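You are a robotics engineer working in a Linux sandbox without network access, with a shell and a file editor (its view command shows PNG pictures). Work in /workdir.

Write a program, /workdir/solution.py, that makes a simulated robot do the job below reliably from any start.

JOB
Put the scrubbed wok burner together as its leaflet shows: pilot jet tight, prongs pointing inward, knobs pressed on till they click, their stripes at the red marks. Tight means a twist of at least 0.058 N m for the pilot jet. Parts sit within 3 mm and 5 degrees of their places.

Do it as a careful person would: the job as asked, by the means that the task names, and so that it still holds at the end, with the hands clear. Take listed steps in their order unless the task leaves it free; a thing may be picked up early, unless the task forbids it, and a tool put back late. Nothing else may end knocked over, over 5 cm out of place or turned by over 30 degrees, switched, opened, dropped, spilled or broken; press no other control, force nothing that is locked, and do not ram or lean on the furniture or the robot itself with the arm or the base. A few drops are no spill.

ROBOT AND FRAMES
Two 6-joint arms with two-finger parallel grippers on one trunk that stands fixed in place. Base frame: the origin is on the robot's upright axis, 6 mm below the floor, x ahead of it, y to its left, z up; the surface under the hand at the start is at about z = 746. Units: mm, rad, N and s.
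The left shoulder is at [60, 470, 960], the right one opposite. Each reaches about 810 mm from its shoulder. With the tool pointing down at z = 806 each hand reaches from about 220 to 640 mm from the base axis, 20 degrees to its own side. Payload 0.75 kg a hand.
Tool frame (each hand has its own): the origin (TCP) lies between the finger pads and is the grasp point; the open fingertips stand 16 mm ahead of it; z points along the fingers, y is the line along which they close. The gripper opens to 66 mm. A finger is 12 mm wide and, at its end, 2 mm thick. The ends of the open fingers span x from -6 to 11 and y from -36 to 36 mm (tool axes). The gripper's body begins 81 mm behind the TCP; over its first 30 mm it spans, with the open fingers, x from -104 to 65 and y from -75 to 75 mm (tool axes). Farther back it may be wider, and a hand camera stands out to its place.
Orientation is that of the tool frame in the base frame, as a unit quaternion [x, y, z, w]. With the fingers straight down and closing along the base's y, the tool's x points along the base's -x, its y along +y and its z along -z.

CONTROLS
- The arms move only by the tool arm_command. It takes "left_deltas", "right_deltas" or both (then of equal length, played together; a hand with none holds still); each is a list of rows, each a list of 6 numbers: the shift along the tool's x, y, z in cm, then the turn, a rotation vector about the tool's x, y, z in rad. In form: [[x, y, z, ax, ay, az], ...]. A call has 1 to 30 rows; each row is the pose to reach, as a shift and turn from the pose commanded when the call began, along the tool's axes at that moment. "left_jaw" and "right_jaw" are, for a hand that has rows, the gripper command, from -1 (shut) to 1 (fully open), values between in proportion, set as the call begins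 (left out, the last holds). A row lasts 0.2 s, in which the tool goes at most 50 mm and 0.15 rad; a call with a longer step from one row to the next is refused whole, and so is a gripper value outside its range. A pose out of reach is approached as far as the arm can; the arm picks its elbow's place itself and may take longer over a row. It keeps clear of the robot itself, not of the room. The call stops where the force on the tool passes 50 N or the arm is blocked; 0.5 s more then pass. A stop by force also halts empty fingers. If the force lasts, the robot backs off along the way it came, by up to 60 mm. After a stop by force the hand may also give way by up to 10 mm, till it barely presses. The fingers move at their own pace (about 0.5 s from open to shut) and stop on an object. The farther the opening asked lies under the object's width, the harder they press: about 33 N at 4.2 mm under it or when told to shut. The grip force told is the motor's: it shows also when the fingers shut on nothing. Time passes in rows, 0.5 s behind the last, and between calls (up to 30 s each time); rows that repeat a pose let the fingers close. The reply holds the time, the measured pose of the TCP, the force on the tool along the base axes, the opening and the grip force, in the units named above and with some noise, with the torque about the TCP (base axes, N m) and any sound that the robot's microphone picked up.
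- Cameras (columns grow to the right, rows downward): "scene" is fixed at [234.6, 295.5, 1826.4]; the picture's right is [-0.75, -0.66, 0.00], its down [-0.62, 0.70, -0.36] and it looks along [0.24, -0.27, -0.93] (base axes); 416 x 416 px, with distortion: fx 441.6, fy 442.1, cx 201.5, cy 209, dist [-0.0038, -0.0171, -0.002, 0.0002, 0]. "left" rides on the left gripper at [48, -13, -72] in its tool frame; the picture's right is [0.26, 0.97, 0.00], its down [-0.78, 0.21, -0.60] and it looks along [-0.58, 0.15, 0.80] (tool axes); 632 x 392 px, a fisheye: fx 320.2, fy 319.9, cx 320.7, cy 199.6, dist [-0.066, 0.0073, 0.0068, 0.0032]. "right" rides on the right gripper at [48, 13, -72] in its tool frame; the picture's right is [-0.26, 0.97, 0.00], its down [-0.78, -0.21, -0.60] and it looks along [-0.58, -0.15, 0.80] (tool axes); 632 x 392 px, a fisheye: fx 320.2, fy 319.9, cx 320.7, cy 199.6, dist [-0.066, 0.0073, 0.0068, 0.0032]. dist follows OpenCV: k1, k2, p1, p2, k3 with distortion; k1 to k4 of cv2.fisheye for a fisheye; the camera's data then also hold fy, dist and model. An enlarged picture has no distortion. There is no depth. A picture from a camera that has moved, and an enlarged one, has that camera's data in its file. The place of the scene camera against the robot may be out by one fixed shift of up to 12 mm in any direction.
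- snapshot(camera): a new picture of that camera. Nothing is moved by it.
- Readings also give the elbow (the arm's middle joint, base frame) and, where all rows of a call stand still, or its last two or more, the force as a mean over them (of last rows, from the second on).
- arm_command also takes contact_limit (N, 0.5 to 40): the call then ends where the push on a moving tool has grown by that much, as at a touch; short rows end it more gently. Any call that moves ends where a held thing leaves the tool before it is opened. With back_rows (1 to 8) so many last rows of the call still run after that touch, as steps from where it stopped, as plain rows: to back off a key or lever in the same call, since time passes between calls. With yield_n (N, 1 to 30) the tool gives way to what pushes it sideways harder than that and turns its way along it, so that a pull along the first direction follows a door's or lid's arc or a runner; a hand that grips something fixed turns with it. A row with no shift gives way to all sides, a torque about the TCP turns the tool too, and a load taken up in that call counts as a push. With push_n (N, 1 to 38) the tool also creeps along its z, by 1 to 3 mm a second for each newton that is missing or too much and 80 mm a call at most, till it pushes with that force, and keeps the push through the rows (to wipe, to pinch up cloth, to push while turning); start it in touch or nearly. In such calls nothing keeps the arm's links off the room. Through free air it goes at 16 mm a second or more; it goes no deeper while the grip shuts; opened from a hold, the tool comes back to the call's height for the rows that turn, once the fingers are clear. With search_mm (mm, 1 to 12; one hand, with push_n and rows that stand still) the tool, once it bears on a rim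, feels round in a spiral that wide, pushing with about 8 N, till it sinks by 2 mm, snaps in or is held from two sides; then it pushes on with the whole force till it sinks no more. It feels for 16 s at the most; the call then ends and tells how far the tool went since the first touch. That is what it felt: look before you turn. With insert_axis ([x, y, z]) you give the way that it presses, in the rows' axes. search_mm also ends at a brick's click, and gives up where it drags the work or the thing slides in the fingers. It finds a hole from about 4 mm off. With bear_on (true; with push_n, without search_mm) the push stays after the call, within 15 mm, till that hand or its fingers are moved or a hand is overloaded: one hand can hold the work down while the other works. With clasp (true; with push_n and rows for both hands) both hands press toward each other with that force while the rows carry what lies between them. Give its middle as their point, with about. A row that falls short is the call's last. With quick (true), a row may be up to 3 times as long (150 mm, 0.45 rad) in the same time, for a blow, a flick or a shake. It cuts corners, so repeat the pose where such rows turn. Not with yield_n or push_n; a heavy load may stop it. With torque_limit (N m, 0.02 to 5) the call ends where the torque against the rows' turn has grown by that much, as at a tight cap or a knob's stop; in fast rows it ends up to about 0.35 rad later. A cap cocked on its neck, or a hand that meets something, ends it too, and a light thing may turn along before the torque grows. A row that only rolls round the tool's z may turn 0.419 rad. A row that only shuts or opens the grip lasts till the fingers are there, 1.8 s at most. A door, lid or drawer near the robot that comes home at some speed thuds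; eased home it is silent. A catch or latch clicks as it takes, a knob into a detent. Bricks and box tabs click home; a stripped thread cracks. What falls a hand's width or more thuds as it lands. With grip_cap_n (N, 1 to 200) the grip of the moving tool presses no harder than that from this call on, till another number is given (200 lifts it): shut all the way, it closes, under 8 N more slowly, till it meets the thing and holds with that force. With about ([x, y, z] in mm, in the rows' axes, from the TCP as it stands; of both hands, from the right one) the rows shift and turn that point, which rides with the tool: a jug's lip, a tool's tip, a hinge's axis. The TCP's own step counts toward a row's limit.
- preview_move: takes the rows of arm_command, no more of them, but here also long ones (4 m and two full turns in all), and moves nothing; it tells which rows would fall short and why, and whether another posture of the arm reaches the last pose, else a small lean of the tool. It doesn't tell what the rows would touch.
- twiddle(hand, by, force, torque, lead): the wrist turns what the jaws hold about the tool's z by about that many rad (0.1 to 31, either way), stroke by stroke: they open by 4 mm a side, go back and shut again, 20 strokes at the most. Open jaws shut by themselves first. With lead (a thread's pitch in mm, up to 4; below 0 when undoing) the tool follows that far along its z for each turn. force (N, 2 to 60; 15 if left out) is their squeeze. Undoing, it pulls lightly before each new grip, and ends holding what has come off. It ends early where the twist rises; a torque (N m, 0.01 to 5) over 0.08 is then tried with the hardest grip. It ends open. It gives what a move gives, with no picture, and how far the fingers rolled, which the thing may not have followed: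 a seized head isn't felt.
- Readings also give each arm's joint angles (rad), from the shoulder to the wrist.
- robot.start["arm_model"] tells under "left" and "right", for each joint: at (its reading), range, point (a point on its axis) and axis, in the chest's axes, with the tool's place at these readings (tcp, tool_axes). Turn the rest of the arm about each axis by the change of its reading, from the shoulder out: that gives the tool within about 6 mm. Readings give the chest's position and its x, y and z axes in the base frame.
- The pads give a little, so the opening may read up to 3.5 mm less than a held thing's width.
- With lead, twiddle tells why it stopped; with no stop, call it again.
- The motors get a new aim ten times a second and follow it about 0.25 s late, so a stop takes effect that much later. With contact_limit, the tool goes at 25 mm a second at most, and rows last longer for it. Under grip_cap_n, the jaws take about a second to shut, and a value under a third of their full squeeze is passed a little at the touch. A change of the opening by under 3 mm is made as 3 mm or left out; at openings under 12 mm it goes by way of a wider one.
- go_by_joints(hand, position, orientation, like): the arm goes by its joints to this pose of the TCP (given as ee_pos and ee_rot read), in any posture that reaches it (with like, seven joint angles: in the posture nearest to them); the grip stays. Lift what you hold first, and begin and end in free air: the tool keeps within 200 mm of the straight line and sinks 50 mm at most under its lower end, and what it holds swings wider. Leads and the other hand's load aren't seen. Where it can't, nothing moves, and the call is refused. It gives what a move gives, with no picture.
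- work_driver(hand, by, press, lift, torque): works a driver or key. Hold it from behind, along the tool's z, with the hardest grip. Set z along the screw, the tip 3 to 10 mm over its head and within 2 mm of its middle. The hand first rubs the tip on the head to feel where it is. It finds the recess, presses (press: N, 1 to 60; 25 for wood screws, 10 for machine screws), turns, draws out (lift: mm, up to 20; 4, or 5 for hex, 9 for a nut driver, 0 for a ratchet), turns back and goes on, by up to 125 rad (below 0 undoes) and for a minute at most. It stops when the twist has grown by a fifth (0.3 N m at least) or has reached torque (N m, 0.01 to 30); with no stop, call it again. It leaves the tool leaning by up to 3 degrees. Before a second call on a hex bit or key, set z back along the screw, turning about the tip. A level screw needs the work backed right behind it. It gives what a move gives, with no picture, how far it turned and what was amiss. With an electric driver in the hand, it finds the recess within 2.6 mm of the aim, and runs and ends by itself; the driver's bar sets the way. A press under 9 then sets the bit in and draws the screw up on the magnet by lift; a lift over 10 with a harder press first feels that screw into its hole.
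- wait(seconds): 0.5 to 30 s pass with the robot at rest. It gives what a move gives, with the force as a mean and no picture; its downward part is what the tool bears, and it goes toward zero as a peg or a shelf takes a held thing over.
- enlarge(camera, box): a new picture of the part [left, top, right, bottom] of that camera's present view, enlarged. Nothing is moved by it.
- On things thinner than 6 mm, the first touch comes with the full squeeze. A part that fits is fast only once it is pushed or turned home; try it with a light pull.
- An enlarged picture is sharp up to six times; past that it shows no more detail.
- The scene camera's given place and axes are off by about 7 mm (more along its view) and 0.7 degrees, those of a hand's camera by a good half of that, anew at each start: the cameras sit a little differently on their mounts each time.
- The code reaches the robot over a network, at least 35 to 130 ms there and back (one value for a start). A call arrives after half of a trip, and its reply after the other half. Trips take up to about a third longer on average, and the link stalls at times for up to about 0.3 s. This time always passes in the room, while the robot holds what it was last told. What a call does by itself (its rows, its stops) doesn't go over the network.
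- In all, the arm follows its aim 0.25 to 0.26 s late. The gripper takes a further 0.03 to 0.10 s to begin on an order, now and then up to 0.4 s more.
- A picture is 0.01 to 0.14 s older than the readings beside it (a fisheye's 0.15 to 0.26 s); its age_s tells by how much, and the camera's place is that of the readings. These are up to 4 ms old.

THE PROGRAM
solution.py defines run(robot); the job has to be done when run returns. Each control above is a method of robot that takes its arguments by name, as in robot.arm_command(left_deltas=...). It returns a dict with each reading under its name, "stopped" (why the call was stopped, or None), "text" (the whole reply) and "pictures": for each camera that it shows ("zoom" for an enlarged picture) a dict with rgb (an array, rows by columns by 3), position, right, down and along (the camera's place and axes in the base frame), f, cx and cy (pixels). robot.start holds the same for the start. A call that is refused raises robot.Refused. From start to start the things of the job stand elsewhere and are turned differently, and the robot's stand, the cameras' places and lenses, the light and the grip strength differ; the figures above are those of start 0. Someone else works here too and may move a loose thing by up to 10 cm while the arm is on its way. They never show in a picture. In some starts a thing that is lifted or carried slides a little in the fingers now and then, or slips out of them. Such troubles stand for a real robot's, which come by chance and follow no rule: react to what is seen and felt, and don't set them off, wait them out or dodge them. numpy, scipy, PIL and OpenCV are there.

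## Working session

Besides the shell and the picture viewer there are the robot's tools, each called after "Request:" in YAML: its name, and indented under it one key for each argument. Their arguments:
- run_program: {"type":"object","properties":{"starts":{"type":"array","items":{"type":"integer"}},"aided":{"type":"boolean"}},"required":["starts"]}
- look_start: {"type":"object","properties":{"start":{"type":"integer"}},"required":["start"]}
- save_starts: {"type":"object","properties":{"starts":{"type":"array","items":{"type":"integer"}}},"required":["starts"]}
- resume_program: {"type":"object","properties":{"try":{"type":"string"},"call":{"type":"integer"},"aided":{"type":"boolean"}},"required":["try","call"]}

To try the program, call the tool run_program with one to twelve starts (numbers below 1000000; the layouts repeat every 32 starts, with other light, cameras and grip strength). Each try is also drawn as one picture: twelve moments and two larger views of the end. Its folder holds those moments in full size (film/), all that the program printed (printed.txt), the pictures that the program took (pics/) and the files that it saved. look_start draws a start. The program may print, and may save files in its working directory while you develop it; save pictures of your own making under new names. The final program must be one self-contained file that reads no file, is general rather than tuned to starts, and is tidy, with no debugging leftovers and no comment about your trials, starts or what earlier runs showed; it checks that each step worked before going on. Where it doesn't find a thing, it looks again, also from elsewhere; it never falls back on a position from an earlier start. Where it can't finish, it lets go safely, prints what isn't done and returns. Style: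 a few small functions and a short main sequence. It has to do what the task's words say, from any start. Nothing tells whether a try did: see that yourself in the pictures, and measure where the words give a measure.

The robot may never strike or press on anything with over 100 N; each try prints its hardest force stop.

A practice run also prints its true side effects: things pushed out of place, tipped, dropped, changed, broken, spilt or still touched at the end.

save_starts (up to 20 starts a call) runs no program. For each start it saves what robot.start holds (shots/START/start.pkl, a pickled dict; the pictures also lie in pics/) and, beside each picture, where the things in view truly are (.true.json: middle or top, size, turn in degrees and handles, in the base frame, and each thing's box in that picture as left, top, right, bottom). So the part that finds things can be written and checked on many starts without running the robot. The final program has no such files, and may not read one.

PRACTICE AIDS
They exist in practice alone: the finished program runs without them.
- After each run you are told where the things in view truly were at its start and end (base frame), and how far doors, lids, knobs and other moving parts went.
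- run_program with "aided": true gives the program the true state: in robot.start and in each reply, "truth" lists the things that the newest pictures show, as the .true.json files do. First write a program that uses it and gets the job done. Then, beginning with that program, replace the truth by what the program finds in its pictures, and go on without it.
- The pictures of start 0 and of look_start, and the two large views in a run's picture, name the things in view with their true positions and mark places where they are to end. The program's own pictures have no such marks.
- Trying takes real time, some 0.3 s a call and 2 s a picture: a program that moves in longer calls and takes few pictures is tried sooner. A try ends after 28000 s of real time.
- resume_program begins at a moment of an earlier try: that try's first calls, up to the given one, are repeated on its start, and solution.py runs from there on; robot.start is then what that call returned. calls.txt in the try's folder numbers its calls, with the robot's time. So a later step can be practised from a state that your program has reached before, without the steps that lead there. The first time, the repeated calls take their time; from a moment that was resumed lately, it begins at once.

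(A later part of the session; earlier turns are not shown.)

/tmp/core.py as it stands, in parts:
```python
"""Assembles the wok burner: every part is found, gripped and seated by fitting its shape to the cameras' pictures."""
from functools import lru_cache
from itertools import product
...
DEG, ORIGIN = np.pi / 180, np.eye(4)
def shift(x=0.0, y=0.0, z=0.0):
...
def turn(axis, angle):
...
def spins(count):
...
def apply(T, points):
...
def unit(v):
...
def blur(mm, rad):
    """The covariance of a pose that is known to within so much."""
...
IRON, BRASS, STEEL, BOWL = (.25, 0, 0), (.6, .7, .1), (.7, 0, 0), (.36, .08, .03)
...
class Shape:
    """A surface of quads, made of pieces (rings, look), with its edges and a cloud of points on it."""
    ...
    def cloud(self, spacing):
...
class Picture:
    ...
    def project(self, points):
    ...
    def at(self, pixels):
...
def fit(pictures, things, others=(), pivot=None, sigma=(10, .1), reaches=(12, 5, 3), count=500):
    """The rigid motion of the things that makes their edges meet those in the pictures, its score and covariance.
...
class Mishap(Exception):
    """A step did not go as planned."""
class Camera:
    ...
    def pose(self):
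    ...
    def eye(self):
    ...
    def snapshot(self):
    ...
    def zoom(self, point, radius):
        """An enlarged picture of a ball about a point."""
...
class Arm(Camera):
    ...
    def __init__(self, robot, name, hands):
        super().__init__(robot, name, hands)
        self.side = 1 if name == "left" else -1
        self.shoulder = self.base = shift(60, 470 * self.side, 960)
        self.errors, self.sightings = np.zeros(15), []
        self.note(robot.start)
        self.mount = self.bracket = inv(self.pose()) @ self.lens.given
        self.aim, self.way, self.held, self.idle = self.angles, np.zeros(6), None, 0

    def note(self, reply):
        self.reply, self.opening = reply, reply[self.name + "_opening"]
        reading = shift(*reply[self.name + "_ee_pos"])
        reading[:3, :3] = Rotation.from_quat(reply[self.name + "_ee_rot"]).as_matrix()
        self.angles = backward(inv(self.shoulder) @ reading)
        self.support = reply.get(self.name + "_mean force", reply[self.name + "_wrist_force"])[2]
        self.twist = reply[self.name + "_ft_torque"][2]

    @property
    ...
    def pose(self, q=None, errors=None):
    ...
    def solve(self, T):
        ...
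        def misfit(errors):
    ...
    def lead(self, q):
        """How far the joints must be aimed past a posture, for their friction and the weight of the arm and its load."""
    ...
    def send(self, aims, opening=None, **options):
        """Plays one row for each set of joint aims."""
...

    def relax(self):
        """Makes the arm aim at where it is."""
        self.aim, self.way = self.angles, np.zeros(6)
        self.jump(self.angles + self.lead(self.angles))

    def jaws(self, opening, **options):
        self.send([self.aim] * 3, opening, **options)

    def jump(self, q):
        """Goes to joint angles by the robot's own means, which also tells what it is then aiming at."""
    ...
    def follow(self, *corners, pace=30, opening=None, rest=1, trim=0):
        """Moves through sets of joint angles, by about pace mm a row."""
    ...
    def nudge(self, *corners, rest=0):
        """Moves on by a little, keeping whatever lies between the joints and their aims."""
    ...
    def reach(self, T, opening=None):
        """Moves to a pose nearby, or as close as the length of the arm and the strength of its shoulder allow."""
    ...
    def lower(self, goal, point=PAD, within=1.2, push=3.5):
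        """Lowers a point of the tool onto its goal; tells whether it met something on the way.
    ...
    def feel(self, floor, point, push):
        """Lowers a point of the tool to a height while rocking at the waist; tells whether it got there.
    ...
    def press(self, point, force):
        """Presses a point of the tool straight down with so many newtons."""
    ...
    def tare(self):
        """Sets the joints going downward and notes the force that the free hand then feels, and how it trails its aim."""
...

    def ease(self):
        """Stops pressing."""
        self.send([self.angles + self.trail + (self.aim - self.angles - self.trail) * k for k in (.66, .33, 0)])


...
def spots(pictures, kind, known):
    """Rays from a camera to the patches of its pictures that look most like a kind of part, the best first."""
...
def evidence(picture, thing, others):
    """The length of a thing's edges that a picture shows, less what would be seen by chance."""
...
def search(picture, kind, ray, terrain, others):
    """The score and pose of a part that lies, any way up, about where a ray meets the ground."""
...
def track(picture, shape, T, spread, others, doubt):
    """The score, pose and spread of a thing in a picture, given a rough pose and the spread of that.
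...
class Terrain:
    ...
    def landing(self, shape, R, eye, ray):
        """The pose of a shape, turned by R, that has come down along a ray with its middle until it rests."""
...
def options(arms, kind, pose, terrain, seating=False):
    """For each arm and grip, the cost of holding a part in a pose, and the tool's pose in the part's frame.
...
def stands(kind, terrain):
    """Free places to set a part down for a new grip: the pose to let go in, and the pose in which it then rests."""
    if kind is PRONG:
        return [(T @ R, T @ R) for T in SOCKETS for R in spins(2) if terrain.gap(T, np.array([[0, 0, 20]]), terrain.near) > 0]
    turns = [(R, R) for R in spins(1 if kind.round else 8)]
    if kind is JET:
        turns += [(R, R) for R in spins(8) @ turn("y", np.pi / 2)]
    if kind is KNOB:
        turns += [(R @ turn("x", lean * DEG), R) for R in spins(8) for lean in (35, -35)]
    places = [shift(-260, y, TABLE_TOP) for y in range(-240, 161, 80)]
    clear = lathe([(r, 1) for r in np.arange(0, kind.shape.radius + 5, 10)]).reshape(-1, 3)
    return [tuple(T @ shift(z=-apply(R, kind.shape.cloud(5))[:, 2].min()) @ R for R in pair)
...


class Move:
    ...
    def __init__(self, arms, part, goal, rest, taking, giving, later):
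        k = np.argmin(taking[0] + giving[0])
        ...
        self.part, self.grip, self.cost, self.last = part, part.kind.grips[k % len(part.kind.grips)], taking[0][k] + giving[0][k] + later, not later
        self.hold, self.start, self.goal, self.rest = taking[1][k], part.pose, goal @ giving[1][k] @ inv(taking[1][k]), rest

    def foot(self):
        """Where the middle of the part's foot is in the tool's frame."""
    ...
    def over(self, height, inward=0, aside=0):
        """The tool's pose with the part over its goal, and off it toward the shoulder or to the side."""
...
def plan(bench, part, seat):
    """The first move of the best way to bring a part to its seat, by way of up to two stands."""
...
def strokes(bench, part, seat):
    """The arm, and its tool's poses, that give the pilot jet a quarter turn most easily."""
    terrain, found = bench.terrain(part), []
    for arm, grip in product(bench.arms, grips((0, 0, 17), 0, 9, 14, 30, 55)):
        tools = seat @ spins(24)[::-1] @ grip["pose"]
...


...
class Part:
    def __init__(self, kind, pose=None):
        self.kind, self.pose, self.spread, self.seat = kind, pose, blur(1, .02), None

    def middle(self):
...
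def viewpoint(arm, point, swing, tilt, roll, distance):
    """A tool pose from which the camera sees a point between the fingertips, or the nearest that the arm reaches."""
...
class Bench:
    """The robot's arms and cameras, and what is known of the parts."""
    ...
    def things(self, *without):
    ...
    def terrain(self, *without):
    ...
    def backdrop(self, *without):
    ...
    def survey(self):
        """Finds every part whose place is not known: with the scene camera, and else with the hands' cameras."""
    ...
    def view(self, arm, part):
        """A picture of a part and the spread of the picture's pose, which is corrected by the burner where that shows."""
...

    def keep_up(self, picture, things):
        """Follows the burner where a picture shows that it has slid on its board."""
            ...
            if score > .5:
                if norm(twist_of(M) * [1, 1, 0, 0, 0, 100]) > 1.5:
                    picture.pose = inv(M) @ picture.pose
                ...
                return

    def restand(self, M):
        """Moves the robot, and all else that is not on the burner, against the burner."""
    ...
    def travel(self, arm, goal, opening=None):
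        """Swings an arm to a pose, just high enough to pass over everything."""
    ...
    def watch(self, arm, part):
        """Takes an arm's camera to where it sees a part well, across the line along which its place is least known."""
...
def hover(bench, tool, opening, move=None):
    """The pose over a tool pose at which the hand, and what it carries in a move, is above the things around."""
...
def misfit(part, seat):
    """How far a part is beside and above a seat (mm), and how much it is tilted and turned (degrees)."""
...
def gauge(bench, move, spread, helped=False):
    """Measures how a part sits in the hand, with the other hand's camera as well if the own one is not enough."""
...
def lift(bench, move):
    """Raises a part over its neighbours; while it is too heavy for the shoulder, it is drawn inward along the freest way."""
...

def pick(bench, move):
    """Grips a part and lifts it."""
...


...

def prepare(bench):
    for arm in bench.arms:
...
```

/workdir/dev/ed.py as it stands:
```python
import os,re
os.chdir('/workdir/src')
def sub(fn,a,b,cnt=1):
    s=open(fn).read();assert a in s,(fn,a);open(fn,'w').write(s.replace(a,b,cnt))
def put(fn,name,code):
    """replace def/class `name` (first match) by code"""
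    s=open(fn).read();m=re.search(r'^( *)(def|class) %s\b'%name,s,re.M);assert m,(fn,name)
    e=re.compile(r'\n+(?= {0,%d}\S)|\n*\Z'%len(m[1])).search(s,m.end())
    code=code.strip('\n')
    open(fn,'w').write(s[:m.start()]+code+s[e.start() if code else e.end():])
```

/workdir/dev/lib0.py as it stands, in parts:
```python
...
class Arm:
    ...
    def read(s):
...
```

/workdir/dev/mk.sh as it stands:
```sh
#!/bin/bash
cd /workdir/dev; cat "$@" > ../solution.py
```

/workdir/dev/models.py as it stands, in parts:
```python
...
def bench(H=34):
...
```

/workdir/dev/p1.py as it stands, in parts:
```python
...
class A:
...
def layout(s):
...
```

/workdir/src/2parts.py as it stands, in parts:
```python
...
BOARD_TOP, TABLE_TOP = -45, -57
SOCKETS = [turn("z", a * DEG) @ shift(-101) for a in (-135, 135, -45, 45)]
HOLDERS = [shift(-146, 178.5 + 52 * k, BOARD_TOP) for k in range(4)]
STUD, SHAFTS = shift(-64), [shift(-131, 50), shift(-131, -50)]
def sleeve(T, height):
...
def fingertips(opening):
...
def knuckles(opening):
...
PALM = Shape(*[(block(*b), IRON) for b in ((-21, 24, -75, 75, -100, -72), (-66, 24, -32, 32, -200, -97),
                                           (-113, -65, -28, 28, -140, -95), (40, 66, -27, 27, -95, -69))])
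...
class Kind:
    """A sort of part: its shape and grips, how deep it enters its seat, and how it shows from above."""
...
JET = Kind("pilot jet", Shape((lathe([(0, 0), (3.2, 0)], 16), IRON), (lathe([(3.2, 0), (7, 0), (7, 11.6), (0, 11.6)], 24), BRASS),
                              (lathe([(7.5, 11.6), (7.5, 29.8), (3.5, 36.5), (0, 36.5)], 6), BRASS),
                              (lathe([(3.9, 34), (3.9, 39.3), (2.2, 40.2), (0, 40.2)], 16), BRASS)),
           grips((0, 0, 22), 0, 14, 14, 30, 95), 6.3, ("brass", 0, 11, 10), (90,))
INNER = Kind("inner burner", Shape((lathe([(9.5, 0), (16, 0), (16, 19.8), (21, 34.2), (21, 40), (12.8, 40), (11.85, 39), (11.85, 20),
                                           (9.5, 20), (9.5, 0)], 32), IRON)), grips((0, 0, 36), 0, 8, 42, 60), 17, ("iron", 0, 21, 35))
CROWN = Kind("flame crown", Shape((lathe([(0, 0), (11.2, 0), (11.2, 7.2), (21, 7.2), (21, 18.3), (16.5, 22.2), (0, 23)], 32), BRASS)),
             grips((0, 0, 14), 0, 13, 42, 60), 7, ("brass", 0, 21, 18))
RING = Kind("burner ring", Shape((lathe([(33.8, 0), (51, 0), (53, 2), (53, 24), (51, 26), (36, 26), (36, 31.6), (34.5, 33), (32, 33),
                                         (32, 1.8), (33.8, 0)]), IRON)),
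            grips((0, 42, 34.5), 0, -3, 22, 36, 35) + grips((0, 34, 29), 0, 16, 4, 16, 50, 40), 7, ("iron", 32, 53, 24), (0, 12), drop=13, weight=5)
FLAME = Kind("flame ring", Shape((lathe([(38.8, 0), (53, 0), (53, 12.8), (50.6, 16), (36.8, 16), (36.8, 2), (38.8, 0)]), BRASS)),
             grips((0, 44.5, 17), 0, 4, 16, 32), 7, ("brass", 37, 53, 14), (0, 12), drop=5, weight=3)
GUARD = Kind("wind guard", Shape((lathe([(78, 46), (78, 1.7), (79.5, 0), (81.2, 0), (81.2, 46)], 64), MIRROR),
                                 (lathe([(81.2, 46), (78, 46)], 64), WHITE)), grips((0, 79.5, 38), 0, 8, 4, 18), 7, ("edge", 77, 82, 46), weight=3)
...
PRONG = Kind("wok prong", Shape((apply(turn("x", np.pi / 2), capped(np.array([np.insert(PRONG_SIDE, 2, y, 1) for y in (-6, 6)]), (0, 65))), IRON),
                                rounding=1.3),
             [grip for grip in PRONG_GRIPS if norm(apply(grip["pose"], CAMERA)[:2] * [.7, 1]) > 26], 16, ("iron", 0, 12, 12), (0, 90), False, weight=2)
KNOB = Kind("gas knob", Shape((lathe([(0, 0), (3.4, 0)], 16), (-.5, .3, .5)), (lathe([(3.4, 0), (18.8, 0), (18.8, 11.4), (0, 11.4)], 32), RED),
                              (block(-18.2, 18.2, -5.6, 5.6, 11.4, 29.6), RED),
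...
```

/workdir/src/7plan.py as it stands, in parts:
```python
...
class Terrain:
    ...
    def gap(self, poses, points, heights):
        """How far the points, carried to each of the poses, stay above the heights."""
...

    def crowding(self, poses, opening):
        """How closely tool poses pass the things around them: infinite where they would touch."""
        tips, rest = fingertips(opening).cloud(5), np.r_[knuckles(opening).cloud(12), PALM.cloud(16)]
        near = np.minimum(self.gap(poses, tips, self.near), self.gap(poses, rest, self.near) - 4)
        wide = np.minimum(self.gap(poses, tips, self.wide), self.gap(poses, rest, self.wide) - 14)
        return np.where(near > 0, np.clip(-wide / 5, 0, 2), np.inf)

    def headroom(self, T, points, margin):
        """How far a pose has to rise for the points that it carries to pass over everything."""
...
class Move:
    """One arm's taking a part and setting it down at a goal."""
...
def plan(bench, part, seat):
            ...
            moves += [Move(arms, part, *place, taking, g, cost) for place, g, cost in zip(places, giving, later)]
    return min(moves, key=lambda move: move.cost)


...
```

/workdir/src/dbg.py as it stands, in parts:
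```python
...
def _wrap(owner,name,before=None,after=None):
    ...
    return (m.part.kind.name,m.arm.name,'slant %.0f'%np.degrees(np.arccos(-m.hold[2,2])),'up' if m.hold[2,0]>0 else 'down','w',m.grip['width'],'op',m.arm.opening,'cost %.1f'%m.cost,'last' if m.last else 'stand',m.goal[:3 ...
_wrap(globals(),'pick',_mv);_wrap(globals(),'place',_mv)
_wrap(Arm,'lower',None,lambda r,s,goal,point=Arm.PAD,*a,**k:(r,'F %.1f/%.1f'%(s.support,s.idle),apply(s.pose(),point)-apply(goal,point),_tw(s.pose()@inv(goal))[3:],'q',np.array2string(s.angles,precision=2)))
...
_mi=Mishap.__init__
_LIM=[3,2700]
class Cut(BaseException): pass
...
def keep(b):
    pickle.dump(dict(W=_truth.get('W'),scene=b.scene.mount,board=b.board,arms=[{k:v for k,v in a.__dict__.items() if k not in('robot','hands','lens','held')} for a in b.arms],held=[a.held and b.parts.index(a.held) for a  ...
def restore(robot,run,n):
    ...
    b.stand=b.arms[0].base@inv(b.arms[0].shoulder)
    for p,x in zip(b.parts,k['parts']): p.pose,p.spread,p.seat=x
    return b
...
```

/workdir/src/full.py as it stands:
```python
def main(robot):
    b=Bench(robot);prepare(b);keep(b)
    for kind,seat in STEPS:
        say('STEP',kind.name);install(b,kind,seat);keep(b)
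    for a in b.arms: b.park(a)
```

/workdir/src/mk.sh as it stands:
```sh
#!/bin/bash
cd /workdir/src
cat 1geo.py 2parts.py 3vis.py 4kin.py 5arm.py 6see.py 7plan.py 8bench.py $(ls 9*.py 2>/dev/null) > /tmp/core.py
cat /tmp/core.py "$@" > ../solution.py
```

View /workdir/tmp/a.png

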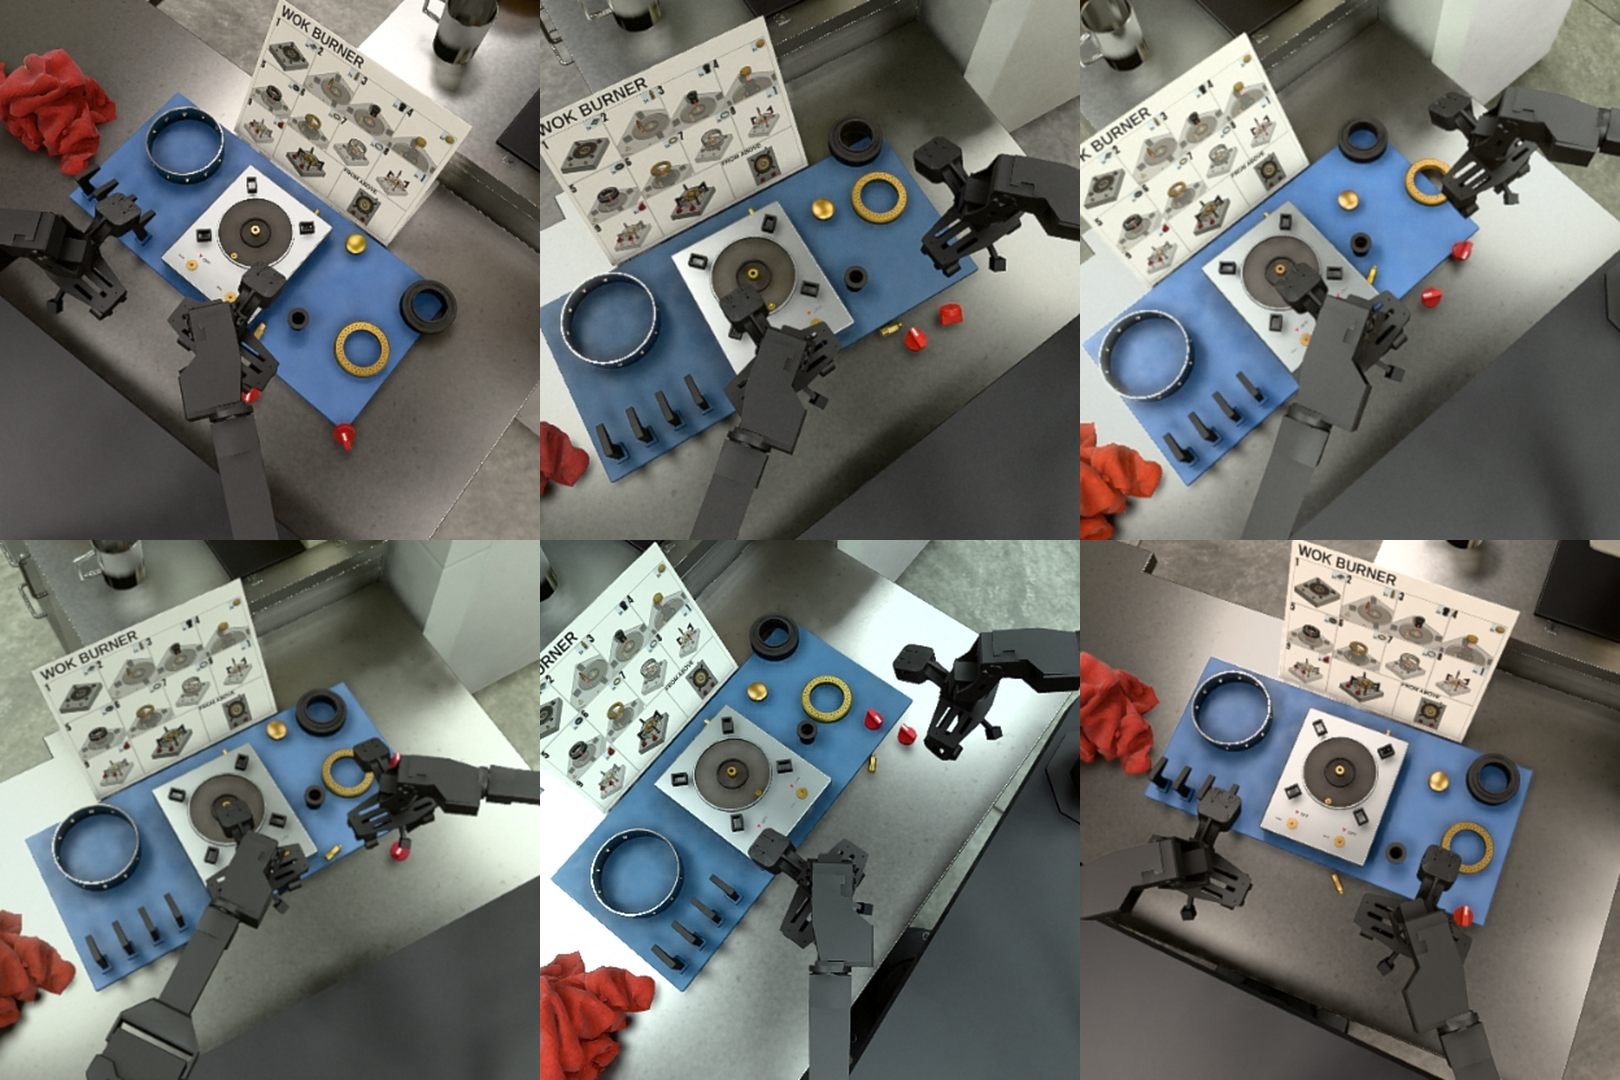

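```bash
cd /workdir && export OMP_NUM_THREADS=1 && cat > /tmp/e.py <<'E'
import sys;sys.path.insert(0,'/workdir/dev')
from ed import *
sub('2parts.py','(-135, 135, -45, 45)','(-135, 135, 45, -45)')
put('2parts.py','grips','''
def grips(point, across, reach, width, opening, steepest=60, penalty=0):
    """Tool poses, in a part's frame, that pinch it across an axis at a point, from all the slants about that axis."""
    line = shift(*point) @ {"x": turn("z", np.pi / 2), "y": ORIGIN, "z": turn("x", np.pi / 2)}[across]
    return [dict(pose=line @ turn("y", np.pi + slant * DEG) @ flip @ shift(-3.6, 0, -reach), width=width, opening=opening, penalty=penalty)
            for slant in range(-steepest, steepest + 1, 5) for flip in spins(2)]
''')
s=open('2parts.py').read()
s=re.sub(r'(grips\(\([^)]*\)), 0,',r'\1, "y",',s);s=re.sub(r'(grips\(\([^)]*\)), 90,',r'\1, "x",',s);open('2parts.py','w').write(s)
sub('2parts.py','14, 14, 30, 95), 6.3','14, 14, 30, 95) + grips((0, 0, 20), "z", 13, 40, 54, 0, 6), 7.8')
sub('2parts.py','''PRONG_GRIPS = grips((4, 0, 68), "y", 6, 12, 30, 70) + grips((24, 0, 64), "y", 10, 12, 30, 70, 1) + grips((17.5, 0, 60), "x", 10, 55, 66, 70, 2)''',
'''PRONG_GRIPS = (grips((4, 0, 68), "y", 6, 12, 30, 70) + grips((24, 0, 64), "y", 10, 12, 30, 70, 1) + grips((17.5, 0, 60), "x", 10, 55, 66, 70, 2)
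               + grips((17.5, 0, 60), "x", 16, 55, 66, 70, 6))''')
sub('2parts.py','''KNOB = Kind''','''SOCKET = Kind("socket", Shape((sleeve(ORIGIN, 16), IRON)), grips((0, 0, 11), "y", 12, 21, 40), 0, None, round=False)
KNOB = Kind''')
sub('7plan.py','places = [shift(-260, y, TABLE_TOP)','places = [shift(-190 - max(kind.shape.radius, 70), y, TABLE_TOP)')
sub('7plan.py','grips((0, 0, 17), 0, 9, 14, 30, 55)','grips((0, 0, 21), "y", 5, 14, 30, 55)')
open('7plan.py','a').write('''def pulls(bench):
    """How each arm should draw the burner toward itself, so as to reach the far socket on its side; 35 mm in all at most."""
    ways = np.array([(arm.base - far)[:2, 3] for arm, far in zip(bench.arms, SOCKETS)])
    loose = np.concatenate([apply(T, shape.cloud(5)) for shape, T in bench.things()])

    def room(slide):
        return (abs(loose[loose[:, 2] < -5, :2] - slide + [24, 0]) - [134, 110]).max(1).min(initial=30)

    def cost(lengths):
        slide = lengths @ unit(ways)
        barred = norm(slide - bench.board[:2, 3]) > 35 or room(slide) < room(0)
        return (np.maximum(norm(ways - slide, axis=1) - 720, 0) ** 2).sum() + (1e6 if barred else 200) * np.count_nonzero(lengths)
    return np.diag(min(product((0, 12, 19, 26, 33), repeat=2), key=cost)) @ unit(ways)


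''')
sub('5arm.py','''        self.twist = reply[self.name + "_ft_torque"][2]
''','''        self.clicks += any(sound in str(reply.get("heard")) for sound in ("snap", "click"))
''')
sub('5arm.py','self.errors, self.sightings = np.zeros(15), []','self.errors, self.sightings, self.clicks = np.zeros(15), [], 0')
put('5arm.py','relax','''
    def relax(self):
        """Makes the arm aim at where it is."""
        self.aim, self.way = self.angles, np.zeros(6)
        with suppress(self.robot.Refused):
            self.jump(self.angles + self.lead(self.angles))
''')
sub('1geo.py','from functools','from contextlib import suppress\nfrom functools')
put('5arm.py','jaws','''
    def jaws(self, opening, force=200):
        self.send([self.aim] * 3, opening, grip_cap_n=force)
''')
sub('5arm.py','''    def ease(self)''','''    def alight(self, goal, **options):
        """Lowers the hand to a pose, or onto what it meets before."""
        self.tare()
        self.lower(goal, **options)
        self.ease()

    def drag(self, way):
        """Slides what the fingers grip sideways; returns how far they went."""
        before = self.pose()
        self.follow(self.solve(shift(*way) @ before), pace=6)
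        return (self.pose() - before)[:2, 3]

    def ease(self)''')
put('8bench.py','find','''
    def find(self, part, camera, views, least=.5):
        """Searches some pictures of a camera for a part; tells whether it was found."""
        kind, terrain, part.pose = part.kind, self.terrain(part), None
        for ray in spots(views, kind, self.things(part))[:6]:
            T = terrain.landing(kind.shape, turn("y", kind.tilts[0] * DEG), camera.eye()[:3, 3], ray)
            picture = camera.zoom(apply(T, kind.shape.middle), 2.5 * kind.shape.radius)
            score, T = search(picture, kind, ray, terrain, self.backdrop(part))
            if score > least:
                part.pose, part.spread, least = T, blur((4, 4, 2), .1), score
            if score > .62:
                break
        return part.pose is not None
''')
put('8bench.py','observe','''
    def observe(self, arm, part, seat=None):
        """Updates a part's pose from a picture of an arm's camera; returns the score, NaN where the part is hidden.

        A part near the given seat is taken to be in it where that explains the picture about as well."""
        (picture, doubt), shape, others = self.view(arm, part), part.kind.shape, self.backdrop(part)
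        score, T, spread = track(picture, shape, part.pose, part.spread, others, doubt + blur(.15, .004))
        if seat is not None and norm((T - seat)[:3, 3]) < 15:
            M, close, _ = fit([picture], [(shape, seat)], others, sigma=(.5, .5, .01, 1e-4, 1e-4, .03), reaches=(7, 4, 3))
            if close > .45 and evidence(picture, (shape, M @ seat), others) > .82 * evidence(picture, (shape, T), others):
                score, T = max(score, close), M @ seat
        if score > .35:
            part.pose, part.spread = T, spread
        return score

    def facets(self, arm, part):
        """How the six edges of the pilot jet stand, as a complex number whose angle goes round once in a sixth of a turn."""
        picture, _ = self.view(arm, part)
        T = fit([picture], [(JET.shape, part.pose)], self.backdrop(part), sigma=(.7, .7, 1.5, .01, .01, .01), reaches=(6, 4, 3))[0] @ part.pose
        x, y, _ = apply(inv(T), picture.pose[:3, 3])
        a = np.arctan2(y, x) + np.arange(-46, 47, 2) * DEG
        shade = picture.at(picture.project(apply(T, [np.c_[7.6 * np.cos(a), 7.6 * np.sin(a), 0 * a + z] for z in range(14, 28)])))
        return np.gradient(shade[..., 0].mean(0)) ** 2 @ np.exp(6j * a)
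''')
sub('8bench.py','self.kind, self.pose, self.spread, self.seat = kind, pose, blur(1, .02), None','self.kind, self.pose, self.spread = kind, pose, blur(1, .02)\n        self.seat, self.fast = None, kind not in (JET, KNOB)')
s=open('9act.py').read()
s=s[:s.index('def pick(')]+'''def grasp(bench, arm, tool, grip):
    """Lowers the open hand to a pose and shuts it."""
    arm.reach(hover(bench, tool, grip["opening"]), grip["opening"])
    arm.alight(tool)
    if (arm.pose() - tool)[2, 3] > 6:
        raise Mishap("the fingers met something")
    arm.jaws(0)
    if abs(arm.opening - grip["width"]) > 8 or arm.opening < .5:
        raise Mishap("the grip missed")


def pick(bench, move):
    """Grips a part, after a last look from close by."""
    arm, part = move.arm, move.part
    bench.travel(arm, hover(bench, part.pose @ move.hold, 66), opening=66)
    part.spread = part.spread + blur(1, .02)
    if bench.observe(arm, part) < .4:
        part.pose = None
        raise Mishap(f"the {part.kind.name} is no longer there")
    grasp(bench, arm, part.pose @ move.hold, move.grip)
    move.hold = inv(part.pose) @ arm.pose()


def entered(part, seat):
    return (misfit(part, seat) < [4, part.kind.drop + part.kind.depth / 2, 20, 20]).all()


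def insert(bench, move, offset, helped):
    """Lines a held part up over its goal and lowers it; tells whether it went in."""
    arm, part, kind = move.arm, move.part, move.part.kind
    if misfit(part, move.goal)[1] < kind.depth + 6 + kind.drop:
        arm.reach(move.over(kind.depth + 18 + kind.drop))
    gauge(bench, move, blur(1.2, .04), helped)
    if misfit(part, move.goal)[2:].max() > 1.5:
        arm.reach(move.over(misfit(part, move.goal)[1]))
    arm.tare()
    arm.lower(move.over(kind.drop or kind.depth + 2.5, *offset), move.foot())
    if not kind.drop and arm.feel(move.goal[2, 3] + kind.depth - 5, move.foot(), 4):
        arm.lower(move.over(-3), move.foot(), within=None, push=2.5)
    arm.ease()
    gauge(bench, move, blur(1, .04), helped)
    return entered(part, move.goal)


def carry(bench, move):
    """Takes a gripped part to its goal."""
    arm, part, kind = move.arm, move.part, move.part.kind
    lift(bench, move)
    gauge(bench, move, blur(2, .06))
    bench.travel(arm, hover(bench, move.over(0), arm.opening, move))
    part.pose, arm.clicks = arm.pose() @ inv(move.hold), 0
    if move.last or kind is PRONG:
        offsets = (.8, 0), (.8, 0), (.8, 0), (2.3, 0), (.8, 1.5), (.8, -1.5), (-.7, 0)
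        if not any(insert(bench, move, offset, k > 1) for k, offset in enumerate(offsets)):
            raise Mishap(f"the {kind.name} does not go in")
    else:
        arm.alight(move.over(-10), within=None, push=2.5)


def settle(move):
    """Sets a gripped part straight in its seat; a knob is then pressed, harder and harder, until it clicks."""
    arm, part = move.arm, move.part
    _, above, *skew = misfit(part, move.goal)
    if max(skew) > 2 and not (part.kind.round and arm.held):
        arm.nudge(arm.solve(move.over(above)), rest=1)
    if part.kind is KNOB and not part.fast:
        for force in range(6, 39, 4):
            if not arm.clicks:
                arm.press(move.foot(), force)
        part.fast = arm.clicks > 0
        arm.ease()


def let_go(bench, arm):
    """Opens the fingers a little and raises them clear."""
    gap, arm.held = 6 if arm.held and arm.held.kind.drop else 10, None
    arm.follow(arm.angles, rest=0)
    arm.jaws(arm.opening + gap)
    arm.reach(hover(bench, arm.pose(), arm.opening))


def tighten(bench, part, seat):
    """Screws the pilot jet down with a light grip until it stops, and then with the hardest until that has twice slipped on it."""
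    arm, tools = strokes(bench, part, seat)
    bench.travel(arm, hover(bench, tools[0], 30), opening=30)
    arm.alight(tools[0])
    part.pose, stalls = seat, 0
    before = bench.facets(arm, part)
    for _ in range(30):
        path = arm.solve(tools)
        arm.follow(path[0], rest=0)
        arm.jaws(0, 200 if stalls else 10)
        if abs(arm.opening - 13) > 5:
            break
        arm.follow(*path[1:], pace=45)
        arm.jaws(30)
        arm.follow(*path[-2::-1], pace=45)
        now = bench.facets(arm, part)
        before, stalls = now, stalls + 1 if abs(np.angle(now / before)) < .5 else 0
        if stalls == 3:
            break
    part.fast = stalls == 3
    arm.jaws(30)
    arm.reach(hover(bench, arm.pose(), 30))


def draw_near(bench):
    """Slides the burner a little on its board, by a near socket, where a far socket is at the very end of the arms' reach."""
    for arm, socket, pull in zip(bench.arms, SOCKETS[:1:-1], pulls(bench)):
        if pull.any():
            grip = SOCKET.grips[options([arm], SOCKET, socket, bench.terrain())[0].argmin()]
            bench.travel(arm, hover(bench, socket @ grip["pose"], 66), opening=66)
            grasp(bench, arm, socket @ grip["pose"], grip)
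            bench.restand(shift(*-arm.drag(pull + 3 * unit(pull))))
            let_go(bench, arm)
            bench.travel(arm, viewpoint(arm, np.array([-25, 0, 0]), 0, 15, 0, 270), opening=66)
            bench.keep_up(arm.snapshot(), bench.backdrop(), 0)


# ---------------------------------------------------------------- the job

STEPS = [(JET, STUD @ shift(z=4.5)), (INNER, ORIGIN), (CROWN, shift(z=32.8)), (RING, ORIGIN), (FLAME, shift(z=26)), (GUARD, ORIGIN),
         *[(PRONG, T) for T in SOCKETS], *[(KNOB, T @ shift(z=3.8)) for T in SHAFTS]]


def seated(part, seat):
    return (misfit(part, seat) < [2.8, 3, 3.2, 4]).all()


def locate(bench, part, seat):
    """Takes a close look at a part with the nearer hand; searches the table where it is not found."""
    for _ in range(4):
        if part.pose is None:
            bench.survey()
        if part.pose is not None:
            arm = min(bench.arms, key=lambda arm: norm((arm.base - part.pose)[:3, 3]))
            bench.watch(arm, part)
            part.spread = part.spread + blur((2, 2, .5), .01)
            if bench.observe(arm, part, seat) > .45:
                return
            bench.find(part, arm, [arm.snapshot()], .6)
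    raise Mishap(f"the {part.kind.name} is not to be found")


def deliver(bench, part, seat):
    """Moves a part one stage toward its seat; tells whether it is then seen to be in it."""
    locate(bench, part, seat)
    if seated(part, seat) and (part.fast or part.kind is JET):
        return True
    move = plan(bench, part, seat)
    if np.isinf(move.cost):
        raise Mishap(f"the {part.kind.name} is out of reach")
    pick(bench, move)
    if entered(part, seat):
        move.arm.tare()
    elif move.grip["penalty"] > 10:
        part.pose = shift(*move.arm.drag(60 * unit((move.arm.base - part.pose)[:2, 3]))) @ part.pose
        move.rest, move.last = part.pose, False
    else:
        carry(bench, move)
    if move.last or part.kind is PRONG:
        settle(move)
    move.part.pose, move.part.spread = move.rest, blur(1.5, .04)
    let_go(bench, move.arm)
    return bench.observe(move.arm, move.part, move.rest) > .45 and seated(part, seat)


def recover(bench):
    """Sets down on the free table what a hand still holds, and raises both hands clear."""
    for arm in bench.arms:
        if (part := arm.held) and arm.opening > 1.5:
            with suppress(Mishap):
                place = min(stands(RING, bench.terrain(part)), key=lambda place: norm((place[0] - arm.pose())[:2, 3]))[0]
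                bench.travel(arm, shift(*(place - arm.pose())[:3, 3] + [0, 0, 110]) @ arm.pose())
                arm.alight(shift(z=-110) @ arm.pose(), within=10, push=2.5)
            part.pose = None
        let_go(bench, arm)


def install(bench, kind, seat):
    """Puts a part in its seat, starting over after a mishap."""
    loose = [part for part in bench.parts if part.kind is kind and part.seat is None]
    part = min(loose, key=lambda part: np.inf if part.pose is None or len(loose) == 1 else plan(bench, part, seat).cost)
    for _ in range(14):
        try:
            draw_near(bench)
            if deliver(bench, part, seat):
                if kind is JET:
                    tighten(bench, part, seat)
                if part.fast:
                    part.seat = seat
                    return
        except Mishap:
            with suppress(Mishap):
                recover(bench)
    raise Mishap(f"the {kind.name} cannot be put in")


'''+s[s.index('def prepare('):]
open('9act.py','w').write(s)
sub('8bench.py','def keep_up(self, picture, things):','def keep_up(self, picture, things, least=1.5):')
sub('8bench.py','100]) > 1.5:','100]) > least:')
sub('7plan.py','self.hold, self.start, self.goal, self.rest = taking[1][k], part.pose, goal','self.hold, self.goal, self.rest = taking[1][k], goal')
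sub('dbg.py',"_wrap(globals(),'place',_mv)","_wrap(globals(),'carry',_mv);_wrap(Arm,'drag',None,lambda r,s,w:(w,r,s.reply[s.name+'_wrist_force']));_wrap(Bench,'facets',None,lambda r,*a:('%.0f'%(np.degrees(np.angle(r))/6),[t['yaw'] for t in _truth.get('t',[]) if 'jet' in t['name']]))")
E
python /tmp/e.py && src/mk.sh && sed -n '/^def plan/,/^def strokes/p' src/7plan.py | head -3; python - <<'E'
import sys;sys.path.insert(0,'/tmp')
from core import *
print([(k.name,round(k.shape.radius)) for k in (JET,INNER,CROWN,RING,FLAME,GUARD,PRONG,KNOB)])
E
```

```text
def plan(bench, part, seat):
    """The first move of the best way to bring a part to its seat, by way of up to two stands."""
    arms, kind, terrain = bench.arms, part.kind, bench.terrain(part)
[('pilot jet', 21), ('inner burner', 29), ('flame crown', 22), ('burner ring', 55), ('flame ring', 54), ('wind guard', 84), ('wok prong', 50), ('gas knob', 24)]
```

```bash
cd /workdir && export OMP_NUM_THREADS=1 && cat > /tmp/e.py <<'E'
import sys;sys.path.insert(0,'/workdir/dev')
from ed import *
put('9act.py','deliver','''
def deliver(bench, part, seat):
    """Moves a part one stage toward its seat; tells whether it is then seen to be in it."""
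    locate(bench, part, seat)
    if seated(part, seat) and (part.fast or part.kind is JET):
        return True
    move = plan(bench, part, seat) or make_way(bench, part)
    if not move:
        raise Mishap(f"the {part.kind.name} is out of reach")
    perform(bench, move)
    return bench.observe(move.arm, move.part, move.rest) > .45 and seated(part, seat)
''')
sub('9act.py','def tighten(','''def perform(bench, move):
    """Makes a move. A part that is nearly there is only set straight, and one that can hardly be held is only drawn nearer."""
    arm, part = move.arm, move.part
    pick(bench, move)
    if entered(part, move.goal):
        arm.tare()
    elif move.grip["penalty"] > 10 and part.middle()[2] < 0:
        move.rest, move.last = shift(*arm.drag(60 * unit((arm.base - part.pose)[:2, 3]))) @ part.pose, False
    else:
        carry(bench, move)
    if move.last or part.kind is PRONG:
        settle(move)
    part.pose, part.spread = move.rest, blur(1.5, .04)
    let_go(bench, arm)


def tighten(''')
sub('9act.py','[4, part.kind.drop + part','[4 + part.kind.drop / 2, part.kind.drop + part')
sub('7plan.py','''    return min(moves, key=lambda move: move.cost)
''','''    return cheapest(moves)


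def make_way(bench, part):
    """The move that takes the nearest loose neighbour of a part off to a stand."""
    loose = [p for p in bench.parts if p is not part and p.seat is None and p.pose is not None]
    other = min(loose, key=lambda p: norm(p.middle() - part.middle()) - p.kind.shape.radius, default=part)
    arms, kind, terrain = bench.arms, other.kind, bench.terrain(other)
    taking = options(arms, kind, other.pose, terrain)
    return cheapest(Move(arms, other, put, rest, taking, options(arms, kind, put, terrain), 1) for put, rest in stands(kind, terrain))
''')
sub('7plan.py','def plan(','''def cheapest(moves):
    return min((move for move in moves if move and np.isfinite(move.cost)), key=lambda move: move.cost, default=None)


def plan(''')
sub('9act.py','''    part = min(loose, key=lambda part: np.inf if part.pose is None or len(loose) == 1 else plan(bench, part, seat).cost)
''','''    easiest = cheapest(plan(bench, part, seat) for part in loose if part.pose is not None and len(loose) > 1)
    part = easiest.part if easiest else loose[0]
''')
E
python /tmp/e.py && src/mk.sh && cd dev && cat > p3.py <<'E'
from p1 import *
class Sc: mount=ORIGIN
for s in map(int,sys.argv[1:]):
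    W,P=layout(s);b=Bench.__new__(Bench);b.arms=[A('L',W),A('R',W)];b.stand=W;b.board=ORIGIN;b.parts=[Part(k,T) for k,T in P];o=[];t0=time.time();b.scene=Sc()
    for a in b.arms: a.shoulder=inv(W)@a.base;a.held=None
    for kind,seat in STEPS:
        w=''
        for _ in range(4):
            v=pulls(b)
            if v.any(): w+='<%d,%d>'%tuple(norm(v,axis=1).round());b.restand(shift(*-v.sum(0)))
            L=[p for p in b.parts if p.kind is kind and p.seat is None]
            m=cheapest(plan(b,p,seat) for p in L)
            if not m: m=make_way(b,L[0]);w+='WAY'
            if not m: w+='XXX';break
            w+='%s%02d%s%s'%(m.arm.name,round(np.degrees(np.arccos(-m.hold[2,2]))),'u' if m.hold[2,0]>0 else 'd','.~=#'[min(3,m.grip['penalty'])])
            if m.grip['penalty']>10: m.part.pose=shift(*60*unit((m.arm.base-m.part.pose)[:2,3]))@m.part.pose;continue
            m.part.pose=m.rest
            if m.last: m.part.seat=seat;w+='%.0f'%m.cost;break
        o.append(w)
    print('%2d'%s,' '.join(o[:10]),[round(norm((T-x.base)[:2,3])) for x,T in zip(b.arms,SOCKETS)],flush=True)
E
(python p3.py 0 2 3 6 7 8 9 10 13 > /tmp/a.txt & python p3.py 14 17 20 26 27 28 29 30 31 > /tmp/b.txt; wait); cat /tmp/a.txt /tmp/b.txt
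```

```text
 0 <19,12>R65u.4 R15u.L25u.0 R45d.L25u.0 R45u#R25u.L20u.0 R10u.L20u.2 L10u.-0 L30d=5 L45d~7 L25d=4 L00d.0 [658, 770]
 2 R90d#R60u.4 R35u.1 R35u.1 R30u.1 R30u.3 L30u.1 L45u=7 L15d.R45u=6 L40d=7 L15d.1 [724, 687]
 3 WAYR10u.WAYR10u.WAYR10u.WAYR10u. R30u.1 R30u.1 R30u.1 R25u.3 L30u.1 L45u=7 L15d.R35d=6 L40d=6 L15d.1 [722, 674]
 6 <26,12>R65u.4 R10u.L35u.1 R40u.L35u.1 R35u.3 R45u.6 L25u.0 L45u=6 L10d.L55d~15 L30d=5 L10d.1 [711, 740]
 7 <0,12>R60u.6 R10u.L30u.1 R20u.L30u.1 R40u#R25u.2 R40u.4 L20u.0 L30d=5 L50d~11 L35d=5 L05d.0 [677, 731]
 8 R95u.<19,19>L50u.4 R10u.L35u.1 R45u.5 R40u#R30u.3 R40u.4 L25u.0 L45u=7 L10d.R50u=8 L35d=6 L10d.1 [703, 743]
 9 <33,0>R70u.7 R50u.4 R20u.L35u.1 R30u.3 R40u.5 L25u.1 L45u=6 L10d.R55d=14 L35d=5 L15d.1 [717, 729]
10 <0,26>R65u.4 R10u.L20u.0 R10u.L20u.0 R35u.2 R40u.4 L10u.-0 L30d=5 L40u~4 L20d=3 L00d.0 [663, 716]
13 <0,26>R65u.4 R40u.4 R40u.5 R35u.2 R35u.4 L30u.1 L45u=7 L10d.R50u=8 L45u=6 L15d.1 [709, 734]
14 <26,12>R65u.6 R10u.L15u.-0 R45d.9 R25u.L10u.-0 R10u.L10u.2 L10u.-0 L20d=3 L35d~5 L20d=3 L00d.0 [628, 743]
17 <26,12>R50u.4 R10u.L20u.0 R45u.7 R30u.3 R40u.5 L10u.-0 L25d=4 L40d~6 L20d=4 L00d.0 [647, 740]
20 WAYR10u.R90d#R60u.4 R35u.1 R35u.1 R25u.1 R30u.3 L20u.0 L30d=5 L50d~11 L35d=6 L05d.0 [679, 701]
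26 <33,0>R65u.6 R10u.L15u.-0 WAYR30u.R45d.8 L15u.-0 R40u.5 L10u.-0 L20d=3 L40d~6 L15d=3 L00d.0 [632, 732]
27 <33,0>R90u.R50u.4 R30u.1 R35u.1 R35u.5 R30u.3 L25u.R20u.0 L40d.R30d=R55d~15 L40d.R30d=R35d=13 L40d.R30d=R25d=12 L40d.6 [804, 700]
28 <12,0>R40u.6 <12,12>R10u.L25u.0 R45u.6 R35u.6 R40u.5 L10u.-0 L30d=5 L45d~9 L25d=4 L00d.0 [668, 743]
29 <19,19>L95u.L50u.4 R20u.L10u.-0 R30u.L10u.-0 R50u#R25u.L10u.-0 R10u.L10u.2 L10u.-0 L10d=3 L30d~4 L10d=3 L00d.0 [603, 770]
30 R55u.5 <0,33>R10u.L45u.2 R25u.L40u.2 R35u.4 R40u.5 L30u.1 L45u=7 L15d.R55u=10 L40d=7 L15d.1 [715, 751]
31 <33,0>R70u.5 R30u.1 R40u.6 R25u.0 R25u.2 L10u.R15u.-0 R50d=L55u=11 R35d=8 L55u=9 L25d.2 [742, 691]
```

```bash
cd /workdir && export OMP_NUM_THREADS=1 && cat > /tmp/e.py <<'E'
import sys;sys.path.insert(0,'/workdir/dev')
from ed import *
put('7plan.py','crowding','''
    def crowding(self, poses, opening):
        """How closely tool poses pass the things around them: infinite where they would touch."""
        tips, rest = fingertips(opening).cloud(5), np.r_[knuckles(opening).cloud(12), PALM.cloud(16)]
        clear = (self.gap(poses, tips, self.exact) > 0) & (self.gap(poses, rest, self.near) > 4)
        wide = np.minimum(self.gap(poses, tips, self.wide), self.gap(poses, rest, self.wide) - 14)
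        return np.where(clear, np.clip(-wide / 5, 0, 2) + np.clip(-3 * self.gap(poses, tips, self.near), 0, 15), np.inf)
''')
put('7plan.py','pulls','''
def pulls(bench):
    """How each arm should draw the burner toward itself, so that the far sockets come within easy reach; 35 mm in all at most."""
    ways = np.array([[(arm.base - far)[:2, 3] for far in SOCKETS[:2]] for arm in bench.arms])
    loose, toward = np.concatenate([apply(T, shape.cloud(5)) for shape, T in bench.things()]), unit(ways.sum(1))

    def room(slide):
        return (abs(loose[loose[:, 2] < -5, :2] - slide + [24, 0]) - [134, 110]).max(1).min(initial=30)

    def cost(lengths):
        slide = lengths @ toward
        barred = norm(slide - bench.board[:2, 3]) > 35 or room(slide) < room(0)
        excess = np.maximum(norm(ways - slide, axis=2) - [[720, 735], [735, 720]], 0).min(0)
        return excess @ excess + (1e6 if barred else 200) * np.count_nonzero(lengths)
    return np.diag(min(product((0, 12, 19, 26, 33), repeat=2), key=cost)) @ toward
''')
sub('2parts.py','"z", 13, 40','"z", 14.5, 40')
E
python /tmp/e.py && src/mk.sh && cd dev && (python p3.py 0 2 3 6 7 8 9 10 13 > /tmp/a.txt & python p3.py 14 17 20 26 27 28 29 30 31 > /tmp/b.txt; wait); cat /tmp/a.txt /tmp/b.txt
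```

```text
 0 <33,0>R65u.4 R15u.L20u.0 R45d.L20u.0 R40u#R25u.L15u.0 R10u.L15u.2 L10u.-0 L25d=4 L40d~7 L25d=4 L00d.0 [649, 779]
 2 R90d#R60u.4 R35u.1 R35u.1 R30u.1 R30u.3 L30u.1 L45u=7 L15d.R45u=6 L40d=7 L15d.1 [724, 687]
 3 R90u#R60u.4 R30u.1 R30u.1 R30u.1 R25u.3 L30u.1 L45u=7 L15d.R35d=6 L40d=6 L15d.1 [722, 674]
 6 <26,12>R65u.4 R10u.L35u.1 R40u.L35u.1 R35u.4 R10u.L30u.3 L25u.0 L45u=6 L10d.L55d~16 L30d=5 L10d.1 [712, 742]
 7 <33,0>R60u.6 R10u.L25u.0 R20u.L25u.0 R40u#R35u.2 R40u.4 L10u.-0 L25d=4 L45d~7 L25d=4 L00d.0 [648, 733]
 8 R95u.<19,19>L50u.4 R10u.L35u.1 R45u.5 R40u#R30u.3 R40u.5 L25u.0 L45u=7 L10d.R50u=8 L35d=6 L10d.1 [704, 744]
 9 <33,0>R95u.R55u.4 R50u.4 R20u.L35u.1 R30u.3 R40u.5 L25u.1 L45u=6 L10d.R55d=15 L35d=5 L15d.1 [717, 731]
10 R60u.4 R10u.L20u.0 R10u.L25u.0 R20u.L20u.0 R10u.L20u.2 L10u.-0 L30d=5 L40u~4 L20d=3 L00d.0 [672, 742]
13 <12,26>R60u.4 R40u.4 R40u.3 R35u.2 R40u.4 L25u.0 L40d=7 L10d.R50u=8 L35d=6 L10d.1 [699, 730]
14 R65u.6 L35u.3 R40u.L25u.0 R25u.L20u.0 R10u.L20u.2 L10u.-0 L25d=5 L45d~7 L25d=4 L00d.0 [659, 765]
17 <33,0>L50u.4 R10u.L20u.0 R40u.L20u.0 R25u.L15u.-0 R10u.L15u.2 L10u.-0 L25d=4 L40d~6 L20d=3 L00d.0 [645, 753]
20 WAYR10u.R90d#R60u.4 R35u.1 R35u.1 R25u.1 R30u.3 L20u.0 L30d=5 L50d~11 L35d=6 L05d.0 [679, 701]
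26 <19,0>R65u.6 R10u.L20u.0 WAYR30u.R45d.9 L15u.0 R40u.5 L10u.-0 L25d=4 L40d~6 L20d=3 L00d.0 [646, 738]
27 <19,19>R90u.R50u.4 R30u.1 R35u.1 R35u.5 R25u.2 L25u.R15u.-0 L40d.R25d=R50d~13 L40d.R25d=R35d=7 L40d.R25d=R10u=4 L40d.6 [810, 688]
28 <12,0>R40u.6 <19,0>R10u.L25u.0 R40u.L25u.0 R35u.6 R10u.L20u.2 L10u.-0 L30d=5 L45d~8 L25d=4 L00d.0 [666, 755]
29 L70u.5 R20u.L15u.-0 R30u.L15u.-0 R45u#R25u.L10u.-0 R10u.L10u.2 L10u.-0 L20d=3 L35d~5 L15d=3 L00d.0 [629, 796]
30 R55u.5 <0,33>R10u.L45u.3 R25u.L40u.2 R35u.5 R40u.5 L30u.1 L45u=7 L15d.R55u=10 L40d=7 L15d.1 [717, 751]
31 <33,0>R70u.5 R30u.1 R40u.6 R25u.1 R25u.2 L10u.R20u.0 L25d.L55u=12 R30d=R35d=9 L55u=9 L25d.2 [742, 693]
```

```bash
cd /workdir && python - <<'E'
import sys;sys.path.insert(0,'/workdir/dev')
from ed import *
sub('dbg.py','(p.pose,p.spread,p.seat) for','(p.pose,p.spread,p.seat,p.fast) for')
sub('dbg.py','p.pose,p.spread,p.seat=x','p.pose,p.spread,p.seat,p.fast=x')
sub('dbg.py','_LIM=[3,2700]','_LIM=[7,3600]')
E
src/mk.sh dbg.py full.py; python -m pyflakes solution.py 2>/dev/null | head
```

```text
(no output)
```

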